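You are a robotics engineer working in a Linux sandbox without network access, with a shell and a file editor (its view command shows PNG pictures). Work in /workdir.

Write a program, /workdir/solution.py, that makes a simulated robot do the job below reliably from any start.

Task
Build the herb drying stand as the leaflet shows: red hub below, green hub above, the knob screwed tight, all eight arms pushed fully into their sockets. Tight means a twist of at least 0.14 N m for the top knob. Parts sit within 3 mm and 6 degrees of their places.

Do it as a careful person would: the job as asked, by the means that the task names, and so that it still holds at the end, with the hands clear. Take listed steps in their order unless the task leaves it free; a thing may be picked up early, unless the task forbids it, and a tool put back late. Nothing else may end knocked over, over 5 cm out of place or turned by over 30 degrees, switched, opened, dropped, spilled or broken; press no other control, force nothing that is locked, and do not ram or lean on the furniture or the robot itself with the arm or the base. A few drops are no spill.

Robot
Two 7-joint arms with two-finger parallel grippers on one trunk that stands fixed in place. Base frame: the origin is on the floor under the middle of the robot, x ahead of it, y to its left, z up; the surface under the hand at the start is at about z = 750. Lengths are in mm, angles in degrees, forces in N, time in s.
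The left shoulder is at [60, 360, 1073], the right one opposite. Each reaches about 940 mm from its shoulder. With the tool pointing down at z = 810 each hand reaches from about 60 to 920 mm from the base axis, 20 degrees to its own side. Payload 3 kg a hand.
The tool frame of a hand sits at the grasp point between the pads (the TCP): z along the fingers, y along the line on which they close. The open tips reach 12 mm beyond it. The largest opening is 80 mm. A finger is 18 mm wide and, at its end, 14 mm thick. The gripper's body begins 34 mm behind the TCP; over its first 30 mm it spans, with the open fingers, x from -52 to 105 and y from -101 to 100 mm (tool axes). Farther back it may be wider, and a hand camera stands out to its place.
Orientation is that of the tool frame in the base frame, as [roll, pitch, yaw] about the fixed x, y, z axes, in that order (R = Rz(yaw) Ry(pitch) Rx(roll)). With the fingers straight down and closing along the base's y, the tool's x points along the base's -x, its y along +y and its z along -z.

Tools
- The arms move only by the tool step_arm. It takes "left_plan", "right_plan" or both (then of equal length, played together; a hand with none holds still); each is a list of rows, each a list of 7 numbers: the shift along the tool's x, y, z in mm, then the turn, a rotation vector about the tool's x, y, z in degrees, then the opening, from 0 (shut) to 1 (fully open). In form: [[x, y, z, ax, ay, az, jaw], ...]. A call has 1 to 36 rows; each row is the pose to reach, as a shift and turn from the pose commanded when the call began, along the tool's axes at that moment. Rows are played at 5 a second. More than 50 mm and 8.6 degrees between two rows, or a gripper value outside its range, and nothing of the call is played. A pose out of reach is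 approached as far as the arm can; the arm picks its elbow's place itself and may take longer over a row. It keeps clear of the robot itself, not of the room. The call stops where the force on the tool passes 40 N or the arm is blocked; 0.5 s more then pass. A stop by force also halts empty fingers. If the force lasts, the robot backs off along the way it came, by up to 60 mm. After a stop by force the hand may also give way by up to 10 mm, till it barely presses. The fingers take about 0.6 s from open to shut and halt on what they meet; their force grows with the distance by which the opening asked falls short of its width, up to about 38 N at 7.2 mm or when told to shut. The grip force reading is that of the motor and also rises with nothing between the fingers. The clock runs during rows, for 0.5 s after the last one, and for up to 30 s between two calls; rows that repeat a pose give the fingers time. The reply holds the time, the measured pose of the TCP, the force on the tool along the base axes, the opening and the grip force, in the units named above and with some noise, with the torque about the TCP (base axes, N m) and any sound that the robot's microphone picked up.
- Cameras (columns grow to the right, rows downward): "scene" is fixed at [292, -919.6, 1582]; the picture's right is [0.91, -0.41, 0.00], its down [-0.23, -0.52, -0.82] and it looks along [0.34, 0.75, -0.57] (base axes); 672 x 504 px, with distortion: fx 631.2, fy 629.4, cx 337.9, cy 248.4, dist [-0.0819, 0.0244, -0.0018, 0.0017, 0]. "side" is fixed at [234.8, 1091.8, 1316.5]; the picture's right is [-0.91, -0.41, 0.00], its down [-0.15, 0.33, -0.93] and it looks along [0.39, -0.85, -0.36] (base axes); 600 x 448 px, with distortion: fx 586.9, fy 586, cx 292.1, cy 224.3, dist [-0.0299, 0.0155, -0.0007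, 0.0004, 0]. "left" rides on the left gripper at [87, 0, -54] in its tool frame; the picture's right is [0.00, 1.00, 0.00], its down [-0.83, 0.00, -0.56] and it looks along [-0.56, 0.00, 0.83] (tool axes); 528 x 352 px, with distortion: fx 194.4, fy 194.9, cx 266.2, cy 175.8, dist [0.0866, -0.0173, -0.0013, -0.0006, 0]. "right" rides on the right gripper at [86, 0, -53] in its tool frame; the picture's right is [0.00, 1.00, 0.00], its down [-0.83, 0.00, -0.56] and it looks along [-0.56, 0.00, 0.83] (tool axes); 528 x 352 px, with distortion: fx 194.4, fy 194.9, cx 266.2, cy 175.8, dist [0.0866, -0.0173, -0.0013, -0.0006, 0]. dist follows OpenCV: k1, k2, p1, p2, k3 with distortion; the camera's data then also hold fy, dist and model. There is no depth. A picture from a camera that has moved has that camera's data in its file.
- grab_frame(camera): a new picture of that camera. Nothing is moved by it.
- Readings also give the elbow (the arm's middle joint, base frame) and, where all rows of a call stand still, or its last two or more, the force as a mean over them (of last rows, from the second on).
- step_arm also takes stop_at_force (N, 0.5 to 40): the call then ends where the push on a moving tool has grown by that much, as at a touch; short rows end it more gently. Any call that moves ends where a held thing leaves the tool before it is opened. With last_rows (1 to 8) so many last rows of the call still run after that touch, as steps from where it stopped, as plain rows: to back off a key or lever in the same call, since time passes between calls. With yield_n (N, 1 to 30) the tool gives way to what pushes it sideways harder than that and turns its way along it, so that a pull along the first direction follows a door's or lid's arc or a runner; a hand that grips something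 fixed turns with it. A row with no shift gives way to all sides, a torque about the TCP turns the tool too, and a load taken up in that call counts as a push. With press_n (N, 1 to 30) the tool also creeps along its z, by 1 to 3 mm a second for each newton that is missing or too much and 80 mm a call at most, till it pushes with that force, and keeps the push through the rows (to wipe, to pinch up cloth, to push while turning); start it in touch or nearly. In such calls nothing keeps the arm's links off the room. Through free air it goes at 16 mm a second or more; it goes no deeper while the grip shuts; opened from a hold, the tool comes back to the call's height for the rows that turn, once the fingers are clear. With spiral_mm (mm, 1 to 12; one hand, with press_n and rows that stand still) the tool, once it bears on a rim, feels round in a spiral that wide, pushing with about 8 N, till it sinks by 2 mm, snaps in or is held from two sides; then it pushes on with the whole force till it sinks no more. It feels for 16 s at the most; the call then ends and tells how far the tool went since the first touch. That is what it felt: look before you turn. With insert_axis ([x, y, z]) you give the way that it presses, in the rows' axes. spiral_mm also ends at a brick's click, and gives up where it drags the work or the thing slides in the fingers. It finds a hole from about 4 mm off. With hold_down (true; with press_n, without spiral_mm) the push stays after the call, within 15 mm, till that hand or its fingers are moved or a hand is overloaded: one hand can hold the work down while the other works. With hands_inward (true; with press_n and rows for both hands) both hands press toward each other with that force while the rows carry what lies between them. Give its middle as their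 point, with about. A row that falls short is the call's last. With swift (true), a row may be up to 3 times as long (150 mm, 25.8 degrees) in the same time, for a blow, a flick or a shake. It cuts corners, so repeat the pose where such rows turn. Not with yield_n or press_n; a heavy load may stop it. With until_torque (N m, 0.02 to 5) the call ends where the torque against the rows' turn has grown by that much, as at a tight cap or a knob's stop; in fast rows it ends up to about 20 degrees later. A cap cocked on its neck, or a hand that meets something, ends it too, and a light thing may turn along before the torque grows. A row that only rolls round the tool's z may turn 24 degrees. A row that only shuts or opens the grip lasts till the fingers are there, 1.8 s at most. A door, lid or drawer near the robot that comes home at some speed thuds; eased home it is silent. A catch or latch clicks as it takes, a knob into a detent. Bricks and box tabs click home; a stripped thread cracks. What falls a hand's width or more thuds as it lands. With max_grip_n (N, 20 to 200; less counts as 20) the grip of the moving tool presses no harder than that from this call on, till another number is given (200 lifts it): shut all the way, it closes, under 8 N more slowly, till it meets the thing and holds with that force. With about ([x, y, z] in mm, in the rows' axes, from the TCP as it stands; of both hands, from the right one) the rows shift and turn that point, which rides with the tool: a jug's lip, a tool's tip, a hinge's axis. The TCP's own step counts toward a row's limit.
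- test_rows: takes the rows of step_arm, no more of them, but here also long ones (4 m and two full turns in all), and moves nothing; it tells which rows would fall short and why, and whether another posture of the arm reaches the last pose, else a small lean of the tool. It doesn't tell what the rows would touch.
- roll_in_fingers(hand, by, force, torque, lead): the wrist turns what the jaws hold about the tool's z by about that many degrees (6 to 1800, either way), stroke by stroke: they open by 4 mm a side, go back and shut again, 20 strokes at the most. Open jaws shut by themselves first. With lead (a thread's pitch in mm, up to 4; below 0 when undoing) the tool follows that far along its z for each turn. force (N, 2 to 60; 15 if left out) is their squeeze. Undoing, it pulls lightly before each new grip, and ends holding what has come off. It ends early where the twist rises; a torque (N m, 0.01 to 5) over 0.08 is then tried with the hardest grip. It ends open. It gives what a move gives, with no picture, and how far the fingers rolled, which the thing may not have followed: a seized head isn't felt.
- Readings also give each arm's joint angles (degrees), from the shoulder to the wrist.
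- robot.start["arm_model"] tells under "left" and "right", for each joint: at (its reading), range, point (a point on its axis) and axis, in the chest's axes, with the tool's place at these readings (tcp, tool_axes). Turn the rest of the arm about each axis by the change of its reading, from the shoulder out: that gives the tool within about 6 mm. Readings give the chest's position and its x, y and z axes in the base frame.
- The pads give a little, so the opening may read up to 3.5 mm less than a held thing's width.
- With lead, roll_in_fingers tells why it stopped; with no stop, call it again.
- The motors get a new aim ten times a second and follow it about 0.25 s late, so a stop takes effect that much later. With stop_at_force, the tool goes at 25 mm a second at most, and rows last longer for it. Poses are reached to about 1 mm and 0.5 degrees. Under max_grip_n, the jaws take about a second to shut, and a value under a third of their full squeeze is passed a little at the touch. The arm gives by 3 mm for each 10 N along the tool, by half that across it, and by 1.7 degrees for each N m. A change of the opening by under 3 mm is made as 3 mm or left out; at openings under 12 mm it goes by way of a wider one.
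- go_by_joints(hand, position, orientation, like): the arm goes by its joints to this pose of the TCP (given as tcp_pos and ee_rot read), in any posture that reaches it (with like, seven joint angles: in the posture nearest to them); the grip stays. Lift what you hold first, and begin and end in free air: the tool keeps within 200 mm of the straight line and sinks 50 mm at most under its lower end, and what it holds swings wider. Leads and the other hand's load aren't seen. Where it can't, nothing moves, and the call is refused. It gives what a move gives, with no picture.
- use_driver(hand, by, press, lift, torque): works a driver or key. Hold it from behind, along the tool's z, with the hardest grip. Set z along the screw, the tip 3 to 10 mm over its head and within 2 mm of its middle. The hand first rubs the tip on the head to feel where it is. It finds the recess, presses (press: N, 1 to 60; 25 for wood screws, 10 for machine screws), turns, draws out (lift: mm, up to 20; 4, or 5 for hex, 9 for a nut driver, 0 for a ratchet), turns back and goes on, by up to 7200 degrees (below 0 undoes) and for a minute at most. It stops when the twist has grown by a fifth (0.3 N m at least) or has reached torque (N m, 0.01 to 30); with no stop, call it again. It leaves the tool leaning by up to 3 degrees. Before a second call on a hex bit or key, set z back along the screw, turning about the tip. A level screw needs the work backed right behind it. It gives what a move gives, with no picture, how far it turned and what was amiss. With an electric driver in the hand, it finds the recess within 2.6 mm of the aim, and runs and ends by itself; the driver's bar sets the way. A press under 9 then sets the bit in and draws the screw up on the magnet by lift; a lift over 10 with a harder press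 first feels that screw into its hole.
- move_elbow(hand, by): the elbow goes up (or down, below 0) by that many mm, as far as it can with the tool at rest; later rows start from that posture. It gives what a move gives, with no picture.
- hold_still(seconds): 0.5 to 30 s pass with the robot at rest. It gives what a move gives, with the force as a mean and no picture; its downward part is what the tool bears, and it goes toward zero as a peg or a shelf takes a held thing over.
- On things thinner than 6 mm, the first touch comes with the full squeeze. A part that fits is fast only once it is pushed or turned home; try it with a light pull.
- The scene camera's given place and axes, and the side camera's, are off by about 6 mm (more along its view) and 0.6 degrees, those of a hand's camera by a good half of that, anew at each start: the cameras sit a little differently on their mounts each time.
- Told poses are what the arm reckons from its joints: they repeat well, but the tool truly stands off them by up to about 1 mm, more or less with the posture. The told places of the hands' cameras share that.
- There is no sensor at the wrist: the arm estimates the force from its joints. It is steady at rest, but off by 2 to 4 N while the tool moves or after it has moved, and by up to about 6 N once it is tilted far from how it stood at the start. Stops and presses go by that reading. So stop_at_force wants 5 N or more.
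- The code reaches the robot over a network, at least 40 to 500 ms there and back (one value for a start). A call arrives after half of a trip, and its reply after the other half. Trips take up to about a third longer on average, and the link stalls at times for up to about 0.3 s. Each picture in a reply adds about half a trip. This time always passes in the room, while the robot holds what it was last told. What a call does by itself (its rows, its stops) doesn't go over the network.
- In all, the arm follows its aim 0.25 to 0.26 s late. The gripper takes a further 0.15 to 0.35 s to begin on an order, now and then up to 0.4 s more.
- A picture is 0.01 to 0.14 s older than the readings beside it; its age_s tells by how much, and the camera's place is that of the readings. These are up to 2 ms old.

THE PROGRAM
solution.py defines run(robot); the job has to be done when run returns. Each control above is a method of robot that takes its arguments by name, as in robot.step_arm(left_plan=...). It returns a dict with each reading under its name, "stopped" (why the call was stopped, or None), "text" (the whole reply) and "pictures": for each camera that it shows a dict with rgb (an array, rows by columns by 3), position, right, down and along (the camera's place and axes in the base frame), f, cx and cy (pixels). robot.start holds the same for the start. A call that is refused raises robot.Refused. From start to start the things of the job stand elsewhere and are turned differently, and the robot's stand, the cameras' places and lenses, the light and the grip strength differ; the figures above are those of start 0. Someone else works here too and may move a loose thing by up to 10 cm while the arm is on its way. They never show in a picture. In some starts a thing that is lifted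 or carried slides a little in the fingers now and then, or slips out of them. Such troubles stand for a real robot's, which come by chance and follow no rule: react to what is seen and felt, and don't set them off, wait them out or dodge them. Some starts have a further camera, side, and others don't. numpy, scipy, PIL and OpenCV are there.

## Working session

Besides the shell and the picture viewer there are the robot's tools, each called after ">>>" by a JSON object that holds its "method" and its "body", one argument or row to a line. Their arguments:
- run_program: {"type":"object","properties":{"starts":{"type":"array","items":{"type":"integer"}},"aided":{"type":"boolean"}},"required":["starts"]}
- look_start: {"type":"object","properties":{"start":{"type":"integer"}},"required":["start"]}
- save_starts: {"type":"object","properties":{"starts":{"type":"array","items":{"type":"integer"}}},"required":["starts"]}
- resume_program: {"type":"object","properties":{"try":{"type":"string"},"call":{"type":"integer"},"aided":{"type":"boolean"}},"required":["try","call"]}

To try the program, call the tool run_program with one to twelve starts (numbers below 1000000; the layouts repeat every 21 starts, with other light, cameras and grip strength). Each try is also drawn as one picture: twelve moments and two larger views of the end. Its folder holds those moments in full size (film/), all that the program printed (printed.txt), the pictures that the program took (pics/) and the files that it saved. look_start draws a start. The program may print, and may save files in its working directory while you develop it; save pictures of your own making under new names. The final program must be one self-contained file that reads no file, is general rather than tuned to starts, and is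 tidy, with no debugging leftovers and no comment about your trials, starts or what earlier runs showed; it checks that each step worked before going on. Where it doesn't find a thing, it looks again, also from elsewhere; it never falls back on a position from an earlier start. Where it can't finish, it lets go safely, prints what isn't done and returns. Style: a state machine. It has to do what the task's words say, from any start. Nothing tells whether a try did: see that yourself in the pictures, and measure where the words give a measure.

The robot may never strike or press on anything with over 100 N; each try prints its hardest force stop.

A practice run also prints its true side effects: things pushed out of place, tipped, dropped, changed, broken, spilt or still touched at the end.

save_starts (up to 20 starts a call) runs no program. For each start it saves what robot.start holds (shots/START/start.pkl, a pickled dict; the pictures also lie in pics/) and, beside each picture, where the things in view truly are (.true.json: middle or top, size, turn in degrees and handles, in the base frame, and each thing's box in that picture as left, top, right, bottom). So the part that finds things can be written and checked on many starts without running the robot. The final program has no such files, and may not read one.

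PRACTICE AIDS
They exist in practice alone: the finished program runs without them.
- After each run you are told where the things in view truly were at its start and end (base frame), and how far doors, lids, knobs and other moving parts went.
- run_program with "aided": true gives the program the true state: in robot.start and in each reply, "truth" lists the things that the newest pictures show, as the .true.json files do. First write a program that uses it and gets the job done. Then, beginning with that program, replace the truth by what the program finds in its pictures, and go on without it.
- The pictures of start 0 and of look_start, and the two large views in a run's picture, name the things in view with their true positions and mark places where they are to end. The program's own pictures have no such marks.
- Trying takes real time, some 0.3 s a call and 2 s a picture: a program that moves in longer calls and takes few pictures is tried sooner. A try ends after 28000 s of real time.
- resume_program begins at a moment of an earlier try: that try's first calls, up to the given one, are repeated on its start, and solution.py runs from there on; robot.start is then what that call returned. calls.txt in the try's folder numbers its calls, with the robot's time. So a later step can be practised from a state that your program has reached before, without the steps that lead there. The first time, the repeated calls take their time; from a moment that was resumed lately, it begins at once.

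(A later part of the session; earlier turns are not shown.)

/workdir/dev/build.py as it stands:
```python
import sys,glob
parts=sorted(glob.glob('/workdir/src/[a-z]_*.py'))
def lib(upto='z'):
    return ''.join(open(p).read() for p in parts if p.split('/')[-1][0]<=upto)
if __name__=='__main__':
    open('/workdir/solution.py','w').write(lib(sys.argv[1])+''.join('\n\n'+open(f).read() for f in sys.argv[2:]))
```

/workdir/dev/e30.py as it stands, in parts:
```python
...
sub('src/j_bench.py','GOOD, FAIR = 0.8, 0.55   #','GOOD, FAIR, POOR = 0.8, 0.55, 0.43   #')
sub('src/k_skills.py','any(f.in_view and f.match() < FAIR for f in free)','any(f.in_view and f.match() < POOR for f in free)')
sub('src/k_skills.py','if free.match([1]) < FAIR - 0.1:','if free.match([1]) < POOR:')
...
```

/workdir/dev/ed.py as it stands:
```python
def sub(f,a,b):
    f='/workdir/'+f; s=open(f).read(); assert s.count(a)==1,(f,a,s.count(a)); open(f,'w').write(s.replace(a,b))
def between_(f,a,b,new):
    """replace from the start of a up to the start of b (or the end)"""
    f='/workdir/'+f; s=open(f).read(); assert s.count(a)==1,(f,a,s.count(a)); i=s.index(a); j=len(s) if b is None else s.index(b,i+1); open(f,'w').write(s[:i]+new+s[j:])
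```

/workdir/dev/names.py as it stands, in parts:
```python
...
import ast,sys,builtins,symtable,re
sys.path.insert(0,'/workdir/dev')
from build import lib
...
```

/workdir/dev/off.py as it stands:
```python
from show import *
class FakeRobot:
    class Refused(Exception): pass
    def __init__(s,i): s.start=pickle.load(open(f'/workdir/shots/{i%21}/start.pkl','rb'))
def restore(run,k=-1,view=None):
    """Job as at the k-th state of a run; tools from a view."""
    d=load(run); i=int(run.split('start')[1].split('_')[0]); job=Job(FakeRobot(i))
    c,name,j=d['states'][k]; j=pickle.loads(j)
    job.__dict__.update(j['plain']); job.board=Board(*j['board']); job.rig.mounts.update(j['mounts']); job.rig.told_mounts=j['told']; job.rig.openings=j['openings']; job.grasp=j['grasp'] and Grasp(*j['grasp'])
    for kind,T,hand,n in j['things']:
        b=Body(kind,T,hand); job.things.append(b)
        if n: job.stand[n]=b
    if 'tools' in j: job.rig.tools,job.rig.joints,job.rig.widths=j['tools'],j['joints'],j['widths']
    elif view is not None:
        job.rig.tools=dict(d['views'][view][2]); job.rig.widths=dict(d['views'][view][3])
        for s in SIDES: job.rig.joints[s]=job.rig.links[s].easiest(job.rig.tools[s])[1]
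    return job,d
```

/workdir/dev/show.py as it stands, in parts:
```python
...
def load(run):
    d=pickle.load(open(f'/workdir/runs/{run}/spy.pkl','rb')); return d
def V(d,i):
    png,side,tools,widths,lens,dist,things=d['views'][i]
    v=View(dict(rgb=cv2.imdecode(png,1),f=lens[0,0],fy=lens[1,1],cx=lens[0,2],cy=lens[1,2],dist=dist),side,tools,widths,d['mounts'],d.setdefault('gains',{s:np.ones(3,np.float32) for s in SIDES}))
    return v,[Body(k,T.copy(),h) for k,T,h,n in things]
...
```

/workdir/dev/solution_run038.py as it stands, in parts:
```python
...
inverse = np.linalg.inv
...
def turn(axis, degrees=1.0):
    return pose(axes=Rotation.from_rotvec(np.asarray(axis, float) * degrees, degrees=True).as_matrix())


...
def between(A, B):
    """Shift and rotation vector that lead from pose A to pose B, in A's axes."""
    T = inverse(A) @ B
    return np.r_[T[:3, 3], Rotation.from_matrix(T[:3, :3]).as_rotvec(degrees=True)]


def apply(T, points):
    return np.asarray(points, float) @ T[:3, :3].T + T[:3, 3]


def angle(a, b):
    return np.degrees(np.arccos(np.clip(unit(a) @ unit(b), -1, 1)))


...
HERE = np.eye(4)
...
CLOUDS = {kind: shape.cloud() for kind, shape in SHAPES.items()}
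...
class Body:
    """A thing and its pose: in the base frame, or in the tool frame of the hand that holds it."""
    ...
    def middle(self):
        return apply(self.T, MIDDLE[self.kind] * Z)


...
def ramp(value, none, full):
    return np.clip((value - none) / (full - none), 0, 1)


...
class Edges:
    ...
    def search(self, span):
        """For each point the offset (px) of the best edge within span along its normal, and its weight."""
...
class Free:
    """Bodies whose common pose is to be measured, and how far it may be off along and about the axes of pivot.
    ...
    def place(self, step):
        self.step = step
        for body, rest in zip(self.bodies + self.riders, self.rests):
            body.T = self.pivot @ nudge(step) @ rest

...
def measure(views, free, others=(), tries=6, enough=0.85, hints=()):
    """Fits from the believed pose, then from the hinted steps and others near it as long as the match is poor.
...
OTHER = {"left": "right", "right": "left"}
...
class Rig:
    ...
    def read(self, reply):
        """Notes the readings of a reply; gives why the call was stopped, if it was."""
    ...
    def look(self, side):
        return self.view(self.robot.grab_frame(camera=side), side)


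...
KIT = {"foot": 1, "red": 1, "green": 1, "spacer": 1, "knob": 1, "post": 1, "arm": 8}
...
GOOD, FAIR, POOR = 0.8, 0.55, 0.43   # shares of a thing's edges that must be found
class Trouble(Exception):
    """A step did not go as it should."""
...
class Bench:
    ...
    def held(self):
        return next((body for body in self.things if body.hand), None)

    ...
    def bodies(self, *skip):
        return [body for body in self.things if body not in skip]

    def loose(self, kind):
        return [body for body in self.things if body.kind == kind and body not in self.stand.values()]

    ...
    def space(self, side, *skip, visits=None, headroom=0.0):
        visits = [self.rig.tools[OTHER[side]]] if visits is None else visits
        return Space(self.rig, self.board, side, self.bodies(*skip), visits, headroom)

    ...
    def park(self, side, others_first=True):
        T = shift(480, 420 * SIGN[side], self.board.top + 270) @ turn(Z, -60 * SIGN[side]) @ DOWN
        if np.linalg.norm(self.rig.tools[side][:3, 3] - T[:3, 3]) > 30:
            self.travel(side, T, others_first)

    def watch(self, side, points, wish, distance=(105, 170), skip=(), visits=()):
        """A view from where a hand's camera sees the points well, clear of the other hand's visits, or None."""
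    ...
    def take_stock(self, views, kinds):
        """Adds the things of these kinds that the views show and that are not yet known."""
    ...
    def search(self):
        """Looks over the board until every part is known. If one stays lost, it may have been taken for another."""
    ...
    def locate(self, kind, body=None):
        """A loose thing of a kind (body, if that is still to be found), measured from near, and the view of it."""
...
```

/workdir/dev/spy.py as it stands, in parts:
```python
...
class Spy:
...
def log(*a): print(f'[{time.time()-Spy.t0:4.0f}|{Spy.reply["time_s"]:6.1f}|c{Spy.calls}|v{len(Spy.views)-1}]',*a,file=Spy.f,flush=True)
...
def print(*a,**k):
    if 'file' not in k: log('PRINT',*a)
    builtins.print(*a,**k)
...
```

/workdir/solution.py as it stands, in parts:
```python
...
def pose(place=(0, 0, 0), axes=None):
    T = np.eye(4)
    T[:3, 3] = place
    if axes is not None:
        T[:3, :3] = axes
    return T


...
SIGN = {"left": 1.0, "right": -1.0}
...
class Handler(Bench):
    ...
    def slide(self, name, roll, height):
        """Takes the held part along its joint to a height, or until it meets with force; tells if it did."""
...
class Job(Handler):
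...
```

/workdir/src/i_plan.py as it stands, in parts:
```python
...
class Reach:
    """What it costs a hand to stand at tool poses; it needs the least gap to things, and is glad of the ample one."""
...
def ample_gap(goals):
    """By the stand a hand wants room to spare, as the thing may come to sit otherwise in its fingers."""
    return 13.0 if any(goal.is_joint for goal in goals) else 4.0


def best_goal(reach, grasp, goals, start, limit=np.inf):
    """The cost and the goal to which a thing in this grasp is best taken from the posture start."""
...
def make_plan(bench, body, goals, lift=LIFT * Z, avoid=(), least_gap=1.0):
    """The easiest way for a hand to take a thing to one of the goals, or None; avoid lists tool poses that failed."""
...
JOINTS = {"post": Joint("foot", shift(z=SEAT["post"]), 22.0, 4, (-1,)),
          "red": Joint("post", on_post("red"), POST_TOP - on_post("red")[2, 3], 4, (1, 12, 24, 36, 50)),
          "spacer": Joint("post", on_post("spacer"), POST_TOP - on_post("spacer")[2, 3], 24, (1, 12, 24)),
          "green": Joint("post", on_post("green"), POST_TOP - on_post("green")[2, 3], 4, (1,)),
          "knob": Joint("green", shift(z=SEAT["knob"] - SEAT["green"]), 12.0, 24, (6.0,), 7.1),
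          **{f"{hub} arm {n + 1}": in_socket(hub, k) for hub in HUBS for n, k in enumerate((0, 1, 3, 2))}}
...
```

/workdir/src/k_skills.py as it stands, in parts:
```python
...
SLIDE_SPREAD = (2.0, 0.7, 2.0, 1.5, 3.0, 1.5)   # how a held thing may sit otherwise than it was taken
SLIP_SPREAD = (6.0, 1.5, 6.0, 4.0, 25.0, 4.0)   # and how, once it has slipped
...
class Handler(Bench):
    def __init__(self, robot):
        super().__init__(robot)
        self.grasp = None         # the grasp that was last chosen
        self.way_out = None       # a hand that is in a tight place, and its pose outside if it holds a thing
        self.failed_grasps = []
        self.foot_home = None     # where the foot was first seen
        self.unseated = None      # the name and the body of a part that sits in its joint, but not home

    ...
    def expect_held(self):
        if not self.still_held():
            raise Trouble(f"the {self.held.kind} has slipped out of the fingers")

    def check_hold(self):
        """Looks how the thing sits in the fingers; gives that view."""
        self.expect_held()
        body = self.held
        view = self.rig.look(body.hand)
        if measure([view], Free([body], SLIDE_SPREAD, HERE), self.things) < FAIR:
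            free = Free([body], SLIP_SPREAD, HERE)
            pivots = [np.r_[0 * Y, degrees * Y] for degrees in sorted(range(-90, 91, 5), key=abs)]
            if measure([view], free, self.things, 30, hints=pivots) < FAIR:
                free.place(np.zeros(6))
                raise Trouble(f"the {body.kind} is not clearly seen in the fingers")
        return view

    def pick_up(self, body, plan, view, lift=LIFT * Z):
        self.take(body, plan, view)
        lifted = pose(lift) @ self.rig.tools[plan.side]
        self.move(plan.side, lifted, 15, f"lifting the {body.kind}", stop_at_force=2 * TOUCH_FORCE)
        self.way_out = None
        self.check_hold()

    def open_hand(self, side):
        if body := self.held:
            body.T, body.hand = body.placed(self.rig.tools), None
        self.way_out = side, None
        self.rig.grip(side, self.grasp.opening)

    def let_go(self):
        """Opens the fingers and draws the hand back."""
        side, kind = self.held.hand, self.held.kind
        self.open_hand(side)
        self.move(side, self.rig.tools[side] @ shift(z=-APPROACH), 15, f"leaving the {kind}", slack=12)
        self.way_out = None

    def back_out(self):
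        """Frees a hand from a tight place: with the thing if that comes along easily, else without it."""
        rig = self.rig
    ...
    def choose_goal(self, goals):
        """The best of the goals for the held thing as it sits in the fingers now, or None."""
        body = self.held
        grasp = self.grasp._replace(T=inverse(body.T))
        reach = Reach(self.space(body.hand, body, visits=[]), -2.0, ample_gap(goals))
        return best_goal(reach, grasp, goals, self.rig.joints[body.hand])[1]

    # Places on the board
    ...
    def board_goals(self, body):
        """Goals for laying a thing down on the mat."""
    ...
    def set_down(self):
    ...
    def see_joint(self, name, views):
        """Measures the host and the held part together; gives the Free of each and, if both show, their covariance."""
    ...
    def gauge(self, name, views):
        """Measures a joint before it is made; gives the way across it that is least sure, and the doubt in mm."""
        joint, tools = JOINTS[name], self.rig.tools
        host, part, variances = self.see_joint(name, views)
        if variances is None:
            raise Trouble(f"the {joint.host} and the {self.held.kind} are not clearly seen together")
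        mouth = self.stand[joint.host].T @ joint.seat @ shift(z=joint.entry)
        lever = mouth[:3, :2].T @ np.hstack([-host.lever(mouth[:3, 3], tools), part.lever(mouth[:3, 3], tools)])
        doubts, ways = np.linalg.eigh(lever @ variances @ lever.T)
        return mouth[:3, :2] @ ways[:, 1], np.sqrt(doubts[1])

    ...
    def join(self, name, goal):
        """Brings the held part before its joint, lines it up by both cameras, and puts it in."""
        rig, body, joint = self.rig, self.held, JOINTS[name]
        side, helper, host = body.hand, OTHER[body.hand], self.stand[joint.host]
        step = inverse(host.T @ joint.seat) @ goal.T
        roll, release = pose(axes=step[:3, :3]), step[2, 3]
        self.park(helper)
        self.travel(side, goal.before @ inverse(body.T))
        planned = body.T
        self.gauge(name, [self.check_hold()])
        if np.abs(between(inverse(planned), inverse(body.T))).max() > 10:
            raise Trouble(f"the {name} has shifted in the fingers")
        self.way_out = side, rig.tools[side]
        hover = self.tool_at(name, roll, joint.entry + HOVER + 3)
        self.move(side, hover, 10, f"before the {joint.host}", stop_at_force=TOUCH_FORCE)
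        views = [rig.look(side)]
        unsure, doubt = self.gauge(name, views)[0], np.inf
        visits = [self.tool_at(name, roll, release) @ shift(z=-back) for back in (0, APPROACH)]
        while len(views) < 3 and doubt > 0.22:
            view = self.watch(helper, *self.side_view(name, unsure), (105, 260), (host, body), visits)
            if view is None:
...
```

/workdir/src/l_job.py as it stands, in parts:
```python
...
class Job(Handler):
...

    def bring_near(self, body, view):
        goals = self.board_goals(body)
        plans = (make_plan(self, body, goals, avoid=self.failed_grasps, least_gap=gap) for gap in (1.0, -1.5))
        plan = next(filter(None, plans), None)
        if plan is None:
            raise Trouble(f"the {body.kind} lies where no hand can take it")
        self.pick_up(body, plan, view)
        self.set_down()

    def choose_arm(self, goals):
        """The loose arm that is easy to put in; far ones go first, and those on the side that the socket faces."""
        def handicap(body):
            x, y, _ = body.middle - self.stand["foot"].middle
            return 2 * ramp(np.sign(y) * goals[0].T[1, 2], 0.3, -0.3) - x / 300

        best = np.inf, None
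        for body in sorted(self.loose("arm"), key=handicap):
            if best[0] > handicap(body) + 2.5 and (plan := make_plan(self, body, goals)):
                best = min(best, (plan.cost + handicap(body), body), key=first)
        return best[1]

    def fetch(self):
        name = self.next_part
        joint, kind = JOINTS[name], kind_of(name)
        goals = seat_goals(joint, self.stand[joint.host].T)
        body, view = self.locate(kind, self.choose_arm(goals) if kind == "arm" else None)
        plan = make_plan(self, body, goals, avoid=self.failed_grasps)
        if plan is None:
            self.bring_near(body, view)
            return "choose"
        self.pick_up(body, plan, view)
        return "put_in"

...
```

```bash
cd /workdir; cat > dev/t34.py <<'E'
import re,glob,numpy as np,collections
rows=collections.defaultdict(list)
for f in sorted(glob.glob('/workdir/runs/037_*/log.txt')):
    L=open(f).read().split('\n')
    for i,l in enumerate(L):
        which=None
        if 'took' in l and 'measure' in L[i+1] and 'foot' not in L[i+1]: which,m='lift',L[i+1]
        if '== put_in' in l:
            m=next((x for x in L[i+1:i+3] if 'measure' in x),None); which=m and 'before'
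        if which:
            g=re.search(r'measure (\w+) \[.*?\] ([\d.]+) \[.*?\] \[(.*)\]',m); st=np.array(g[3].split(),float)
            rows[which,g[1]].append((float(g[2]),np.abs(st[:3]).max(),np.abs(st[3:5]).max(),abs(st[5])))
            if float(g[2])<0.6 or np.abs(st).max()>3.5: print(f.split('/')[-2],which,m)
for k,v in sorted(rows.items()):
    v=np.array(v); print(k,len(v),'match min/5%',v[:,0].min(),np.percentile(v[:,0],5).round(2),'50/95/max',np.percentile(v[:,1:],(50,95,100),axis=0).T.round(1).tolist())
E
python3 dev/t34.py; grep -h "fit " runs/037_start26/log.txt | sed -n 30,50p | cut -c1-250
```

```text
037_start210 lift [ 627| 237.8|c95|v33]   measure red [33] 0.99 [220] [-0.76  0.25 -0.09  0.68  4.26  0.33]
037_start210 before [2138|1091.2|c442|v158]   measure arm [158] 0.15 [52] [ 0.06  0.14 -0.59 -0.03  0.53  0.02]
037_start210 before [2307|1145.7|c458|v162]   measure arm [162] 0.26 [55] [-0.26  0.1  -0.39  0.02  0.85  0.18]
037_start211 before [1842|1085.2|c390|v136]   measure arm [136] 0.82 [75] [-2.32 -0.09  0.95  0.09 -5.92 -0.39]
037_start214 before [1602| 887.0|c351|v127]   measure arm [127] 0.93 [71] [-0.31 -0.13  1.4  -0.05 -3.7   0.23]
037_start214 before [2832|1325.6|c547|v201]   measure arm [201] 0.80 [81] [-1.9  -0.37  2.39 -0.14  3.72  0.59]
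037_start215 before [1932|1191.4|c427|v143]   measure arm [143] 0.88 [84] [-2.4  -0.25  1.05  0.22 -5.23 -0.88]
037_start220 before [2065|1043.1|c442|v158]   measure arm [158] 0.94 [61] [-3.87  0.37  3.18 -0.07 -2.5   0.11]
037_start26 before [ 582| 246.3|c87|v22]   measure post [22] 0.71 [118] [-4.07 -0.12  1.17 -0.42 -1.02  0.11]
('before', 'arm') 98 match min/5% 0.15 0.79 50/95/max [[0.5, 2.3, 3.9], [0.9, 2.9, 5.9], [0.1, 0.5, 0.9]]
('before', 'green') 12 match min/5% 0.87 0.87 50/95/max [[0.1, 0.2, 0.2], [0.1, 0.4, 0.6], [0.1, 0.2, 0.2]]
('before', 'knob') 12 match min/5% 0.84 0.85 50/95/max [[0.3, 1.3, 1.6], [1.0, 1.5, 1.8], [0.0, 0.2, 0.2]]
('before', 'post') 12 match min/5% 0.71 0.75 50/95/max [[0.2, 2.3, 4.1], [0.3, 1.4, 1.8], [0.1, 0.2, 0.2]]
('before', 'red') 12 match min/5% 0.88 0.89 50/95/max [[0.1, 0.2, 0.2], [0.1, 0.7, 1.0], [0.1, 0.5, 0.5]]
('before', 'spacer') 12 match min/5% 0.81 0.83 50/95/max [[0.4, 1.1, 1.1], [0.5, 1.6, 2.1], [0.2, 0.5, 0.6]]
('lift', 'arm') 97 match min/5% 0.88 0.91 50/95/max [[0.8, 1.5, 1.8], [1.0, 2.1, 3.2], [0.1, 0.4, 0.6]]
('lift', 'green') 17 match min/5% 0.8 0.84 50/95/max [[0.6, 0.8, 1.0], [0.5, 1.7, 2.3], [0.2, 0.4, 0.6]]
('lift', 'knob') 12 match min/5% 0.77 0.82 50/95/max [[1.5, 2.6, 2.6], [0.9, 1.5, 1.6], [0.0, 0.3, 0.3]]
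('lift', 'post') 12 match min/5% 0.86 0.86 50/95/max [[0.7, 1.3, 1.3], [0.4, 0.8, 0.9], [0.1, 0.3, 0.3]]
('lift', 'red') 15 match min/5% 0.84 0.88 50/95/max [[0.5, 1.0, 1.6], [0.8, 3.2, 4.3], [0.2, 0.9, 1.3]]
('lift', 'spacer') 12 match min/5% 0.86 0.86 50/95/max [[1.1, 1.6, 1.7], [0.8, 2.3, 2.3], [0.1, 0.4, 0.4]]
[1041| 521.9|c235|v82]   fit [81, 82] post [0.95, 0.99] [133  71] [ 0.32 -0.12  0.04 -0.02 -0.06 -0.01] green [0.79, 0.92] [175 224] [-0.06 -0.05 -0.    0.03  0.01 -0.03]
[1046| 526.9|c238|v84]   fit [83, 84] post [0.97, 0.99] [106  57] [-0.26 -0.1  -0.15 -0.02  0.1   0.1 ] green [0.82, 0.91] [112 224] [ 0.06  0.09 -0.04 -0.11  0.11 -0.12]
[1053| 531.2|c241|v86]   fit [85, 86] post [0.97, 0.98] [89 56] [-0.32 -0.38 -0.06 -0.1  -0.01  0.  ] green [0.91, 0.87] [157 210] [ 0.1   0.1  -0.   -0.22  0.13 -0.13]
[1120| 582.2|c266|v92]   fit [92] green [0.91] [267] [-0.28  0.53 -0.57  0.05  0.08  0.12] knob [0.98] [82] [ 0.38 -0.09 -0.46 -0.12 -0.29 -0.01]
[1122| 584.8|c268|v93]   fit [93] green [0.91] [215] [-0.    0.26  0.69  0.24  0.07  0.05] knob [0.97] [84] [ 0.13 -0.01  0.37  0.05  0.26 -0.  ]
[1135| 593.6|c271|v94]   fit [93, 94] green [0.91, 0.88] [216 185] [ 0.62 -0.07  0.35 -0.12 -0.32  0.11] knob [0.97, 0.86] [79 66] [-0.66  0.19  0.57  0.17  2.19  0.03]
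[1151| 609.8|c278|v95]   fit [93, 94, 95] green [0.91, 0.87, 0.94] [215 185 210] [-0.12 -0.1  -0.07 -0.05  0.09  0.09] knob [0.97, 0.84, 0.85] [ 83  67 110] [-0.03  0.39 -0.02  1.59 -1.69  0.01]
[1155| 612.2|c281|v97]   fit [94, 96, 97] green [0.88, 0.9, 0.86] [185 211 200] [ 0.15  0.05 -0.07 -0.12 -0.02  0.06] knob [0.81, 0.87, 0.93] [ 69 110  88] [-0.48  0.11  0.28  0.53  0.47  0.02]
[1160| 616.1|c284|v99]   fit [98, 99] green [0.91, 0.96] [205 162] [-0.71  0.47  0.14  0.46  0.1   0.81] knob [0.87, 0.91] [75 86] [ 0.09 -0.24 -0.38  1.54 -1.22 -0.01]
[1391| 891.0|c329|v111]   fit [111] red [0.0] [0] [0. 0. 0. 0. 0. 0.] arm [0.95] [87] [-0.    0.    0.01 -0.   -0.05  0.  ]
[1394| 893.5|c331|v112]   fit [112] red [0.96] [38] [ 0.06 -0.74  0.96  0.19  0.17  3.66] arm [0.91] [87] [ 0.1  -0.17  0.    0.04 -0.02  0.02]
[1414| 902.3|c334|v113]   fit [112, 113] red [0.96, 0.93] [ 38 102] [ 0.07 -0.07  0.06 -0.02  0.05 -0.21] arm [0.91, 0.97] [ 86 100] [-0.04  0.06 -0.08 -0.01 -0.06  0.01]
[1434| 908.2|c336|v114]   fit [112, 113, 114] red [0.96, 0.93, 0.97] [ 38 103 181] [ 0.08 -0.29 -0.15 -0.18  0.02 -0.31] arm [0.91, 0.97, 0.89] [ 86 100 101] [ 0.14  0.   -0.17  0.01 -0.19 -0.03]
[1440| 910.9|c339|v116]   fit [113, 115, 116] red [0.93, 0.96, 0.94] [104 165  47] [ 0.07 -0.23 -0.01 -0.13  0.01  0.07] arm [0.96, 0.9, 0.89] [100 100  87] [ 0.13  0.01  0.07 -0.02 -0.03  0.08]
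[1446| 914.6|c342|v118]   fit [117, 118] red [0.91, 0.98] [163  51] [ 0.21  0.32  0.18  0.18 -0.01  0.23] arm [0.92, 0.98] [87 68] [ 0.33  0.02 -0.15 -0.01 -0.23  0.03]
[1452| 918.7|c345|v120]   fit [119, 120] red [0.89, 0.97] [164  68] [ 0.07  0.11 -0.03  0.03 -0.02  0.48] arm [0.92, 0.97] [76 57] [ 0.51  0.08  0.07 -0.02 -0.25  0.04]
[1564| 975.3|c367|v126]   fit [126] red [0.89] [50] [-0.82  0.57 -0.77 -0.63  0.07 -0.89] arm [0.96] [69] [-0.01 -0.16 -0.28  0.04 -0.34  0.01]
[1567| 977.8|c369|v127]   fit [127] red [0.83] [85] [-0.15 -0.24  0.29  0.21  0.31  0.36] arm [0.95] [70] [ 0.52  0.19  0.01 -0.04 -1.63 -0.03]
[1592| 989.2|c373|v128]   fit [127, 128] red [0.85, 0.94] [ 86 139] [ 0.24 -0.14  0.02 -0.06 -0.17  0.21] arm [0.98, 0.83] [ 69 103] [-0.62 -0.05  0.8   0.    2.62  0.02]
[1619| 995.4|c375|v129]   fit [127, 128, 129] red [0.86, 0.94, 0.86] [ 86 140 113] [ 0.21  0.16  0.01  0.06 -0.1   0.02] arm [0.98, 0.82, 0.91] [ 68 103  99] [ 0.05 -0.03  0.03  0.01  0.08 -0.  ]
[1624| 997.9|c378|v131]   fit [128, 130, 131] red [0.94, 0.91, 0.93] [141 113  56] [-0.17  0.1  -0.05  0.11 -0.06  0.17] arm [0.8, 0.95, 0.96] [103  96  69] [-0.11  0.04 -0.08 -0.04 -0.03  0.08]
```

```bash
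cd /workdir && cat > /tmp/e.py <<'E'
import sys; sys.path.insert(0,'/workdir/dev')
from ed import *
K='src/k_skills.py'
between_(K,'    def check_hold(self):','    def pick_up(','''    def check_hold(self):
        """Looks how the thing sits in the fingers; gives the views.

        A hand's own camera tells depth badly, so the other hand looks too if the thing seems to have moved."""
        self.expect_held()
        body = self.held
        views, free = [self.rig.look(body.hand)], Free([body], SLIDE_SPREAD, HERE)
        if measure(views, free, self.things) > FAIR and np.abs(free.step).max() < 3.5:
            return views
        free.place(np.zeros(6))
        if view := self.watch_hold():
            views.append(view)
        slipped = Body(body.kind, body.T, body.hand)
        match = measure(views, free, self.things)
        swivels = [np.r_[0 * Y, degrees * Y] for degrees in sorted(range(-90, 91, 4), key=abs)]
        if match < GOOD and measure(views, Free([slipped], SLIP_SPREAD, HERE), self.bodies(body), 30,
                                    hints=swivels) > max(match + 0.15, FAIR):
            body.T = slipped.T
        elif match < POOR:
            free.place(np.zeros(6))
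            raise Trouble(f"the {body.kind} is not clearly seen in the fingers")
        return views

    def watch_hold(self):
        """The other hand's view of the held thing, along the line about which that can swivel, or None."""
        body, helper = self.held, OTHER[self.held.hand]
        tool = self.rig.tools[body.hand]
        swivels = [tool @ turn(Y, degrees) for degrees in (-45, 45)]
        points = np.vstack([apply(T @ body.T, CLOUDS[body.kind][::15]) for T in [tool] + swivels])
        view = self.watch(helper, points, lambda way, axes: 6 * ramp(np.abs(way @ tool[:3, 1]), 0.75, 0), (150, 260),
                          [body], swivels)
        self.park(helper, False)
        return view

''')
sub(K,'''        grasp = self.grasp._replace(T=inverse(body.T))
        reach = Reach(self.space(body.hand, body, visits=[]), -2.0, ample_gap(goals))
        return best_goal(reach, grasp, goals, self.rig.joints[body.hand])[1]
''','''        self.grasp = self.grasp._replace(T=inverse(body.T))
        reach = Reach(self.space(body.hand, body, visits=[]), -2.0, ample_gap(goals))
        return best_goal(reach, self.grasp, goals, self.rig.joints[body.hand])[1]
''')
sub(K,'''# the grasp that was last chosen''','''# the grasp that was last planned with''')
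sub(K,'''        planned = body.T
        self.gauge(name, [self.check_hold()])
        if np.abs(between(inverse(planned), inverse(body.T))).max() > 10:
            raise Trouble(f"the {name} has shifted in the fingers")
''','''        self.gauge(name, self.check_hold())
''')
sub(K,'''        joint, tools = JOINTS[name], self.rig.tools
        host, part, variances = self.see_joint(name, views)
        if variances is None:
            raise Trouble(f"the {joint.host} and the {self.held.kind} are not clearly seen together")
''','''        joint, tools, body = JOINTS[name], self.rig.tools, self.held
        host, part, variances = self.see_joint(name, views)
        if variances is None or all(view.side == body.hand for view in views):
            part.place(np.zeros(6))   # such views don't tell the hold better than it is known
        if variances is None:
            raise Trouble(f"the {joint.host} and the {body.kind} are not clearly seen together")
        if np.abs(between(self.grasp.T, inverse(body.T))).max() > 10:
            raise Trouble(f"the {name} has shifted in the fingers")
''')
L='src/l_job.py'
between_(L,'    def bring_near(','    def choose_arm(','''    def plan_to_move(self, body):
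        goals = self.board_goals(body)
        plans = (make_plan(self, body, goals, avoid=self.failed_grasps, least_gap=gap) for gap in (1.0, -1.5))
        return next(filter(None, plans), None)

    def bring_near(self, body, view):
        plan = self.plan_to_move(body)
        if plan is None:
            raise Trouble(f"the {body.kind} lies where no hand can take it")
        self.pick_up(body, plan, view)
        self.set_down()

    def stray_arm(self):
        """A loose arm that lies so near to the stand that each arm put in makes it harder to take, or None."""
        near = [body for body in self.loose("arm") if np.linalg.norm(body.middle - self.stand["foot"].middle) < 215]
        return next(filter(self.plan_to_move, near), None)

''')
sub(L,'''self.locate(kind, self.choose_arm(goals) if kind == "arm" else None)''','''self.locate(kind, (self.stray_arm() or self.choose_arm(goals)) if kind == "arm" else None)''')
sub(L,'''            self.bring_near(body, view)
            return "choose"
''','''            self.bring_near(body, view)
            raise Trouble(f"the {kind} had to be moved first")
''')
E
python3 /tmp/e.py; python3 dev/names.py | grep -v "unused local"; cat > dev/t35.py <<'E'
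"""Survey regression: stock from the first views of debug runs against the true places."""
from off import *
import time,re
for run in sys.argv[1:]:
    job,d=restore(run,1); old=list(job.things); gains=pickle.loads(d['states'][1][2])['gains']
    d['gains']=gains; d['mounts']=d['told']
    n=int(re.findall(r'v(\d+)\] == learn',open(f'/workdir/runs/{run}/log.txt').read())[0])
    views=[V(d,i)[0] for i in range(n-2,n+1)]; job.things=[]; t=time.time(); job.take_stock(views,KIT)
    diff=[(b.kind,b.middle.round(),b.T[:3,2].round(2)) for b in job.things if min([np.linalg.norm(b.middle-o.middle)+min(angle(b.T[:3,2],o.T[:3,2]),angle(-b.T[:3,2],o.T[:3,2]) if b.kind=='arm' else 999) for o in old if o.kind==b.kind],default=99)>4]
    print(run,len(old),len(job.things),diff,round(time.time()-t),flush=True)
E
cd dev; (OMP_NUM_THREADS=1 python3 t35.py 037_start{210,211,214,215,216,218} > /tmp/o1 2>&1 &  OMP_NUM_THREADS=1 python3 t35.py 037_start{220,221,222,223,229,26} > /tmp/o2 2>&1; wait); cat /tmp/o1 /tmp/o2
```

```text
unused {'in_socket'}
unknown self attrs {'THICKNESS', 'width'}
unused methods set()
long []
2304 lines
037_start210 14 14 [] 55
037_start211 14 14 [] 50
037_start214 14 14 [] 55
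037_start215 14 14 [] 54
037_start216 14 14 [] 50
037_start218 14 14 [] 52
037_start220 14 14 [] 60
037_start221 13 13 [] 56
037_start222 14 14 [] 58
037_start223 14 14 [] 52
037_start229 14 14 [] 51
037_start26 14 14 [] 46
```

>>> {"method": "save_starts", "body": {
  "starts": [400,401,402,403,404,405]
}}

```text
shots/400: start.pkl, pics/000_scene.true.json, pics/000_right.true.json, pics/000_left.true.json, pics/000_side.true.json
shots/401: start.pkl, pics/000_scene.true.json, pics/000_right.true.json, pics/000_left.true.json, pics/000_side.true.json
shots/402: start.pkl, pics/000_scene.true.json, pics/000_right.true.json, pics/000_left.true.json, pics/000_side.true.json
shots/403: start.pkl, pics/000_scene.true.json, pics/000_right.true.json, pics/000_left.true.json, pics/000_side.true.json
shots/404: start.pkl, pics/000_scene.true.json, pics/000_right.true.json, pics/000_left.true.json, pics/000_side.true.json
shots/405: start.pkl, pics/000_scene.true.json, pics/000_right.true.json, pics/000_left.true.json, pics/000_side.true.json
```

```bash
cd /workdir && cat > dev/tests.py <<'E'
STOP_TROUBLES=20; STOP_TIME=3300
MODES={400:'side',401:'side',402:'lay',403:'lay',404:'short',405:'short'}
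_run=run
def run(robot):
    mode=None
    for n,m in MODES.items():
        s=pickle.load(open(f'/workdir/shots/{n}/start.pkl','rb'))
        if all(np.abs(np.subtract(s[k],robot.start[k])).max()<0.6 for k in ('left_tcp_pos','right_tcp_pos')) and np.abs(np.subtract(s['pictures']['scene']['position'],robot.start['pictures']['scene']['position'])).max()<0.2: mode=m
    builtins.print('mode',mode); done=set()
    if mode=='side':
        ch=Handler.check_hold
        def check(self):
            key=self.next_part,Spy.states[-1][1]
            if key in done or key[0] not in ('post','red','spacer','knob','red arm 1','green arm 1','green arm 3'): return ch(self)
            done.add(key); log('TEST spoil the belief',key)
            self.held.T=turn(Y,12 if len(done)%2 else -25)@self.held.T
            return ch(self)
        Handler.check_hold=check
    if mode=='lay':
        pi=Job.put_in
        def put(self):
            n=self.next_part
            if n in done or n not in ('red arm 2','green arm 1','green arm 3'): return pi(self)
            done.add(n); f=self.stand['foot'].middle; sg=SIGN[self.held.hand]
            self.free_places=lambda body:[pose((f[0]+x,f[1]+sg*y,self.board.top)) for x,y in ((-90,90),(-110,40),(-60,130),(-100,140),(20,130))]
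            try: self.set_down()
            finally: del self.free_places
            log('TEST laid')
            if n!='green arm 1':
                g=grasps
                body,view=self.locate('arm',self.stray_arm())
                globals()['grasps']=lambda k:[x for x in g(k) if not x.firm]
                try: self.bring_near(body,view)
                finally: globals()['grasps']=g
                log('TEST moved loosely')
            return 'recover'
        Job.put_in=put
    if mode=='short':
        ph=Handler.push_home
        def push(self,name,roll,release):
            if name in done or name not in ('red arm 2','green arm 2','green arm 4'): return ph(self,name,roll,release)
            done.add(name); log('TEST short'); self.slide(name,roll,{'red arm 2':8,'green arm 2':4.5,'green arm 4':6}[name]); return True
        Handler.push_home=push
    _run(robot)
E
python3 dev/build.py z dev/spy.py dev/tests.py && python3 -m py_compile solution.py
```

```text
(no output)
```

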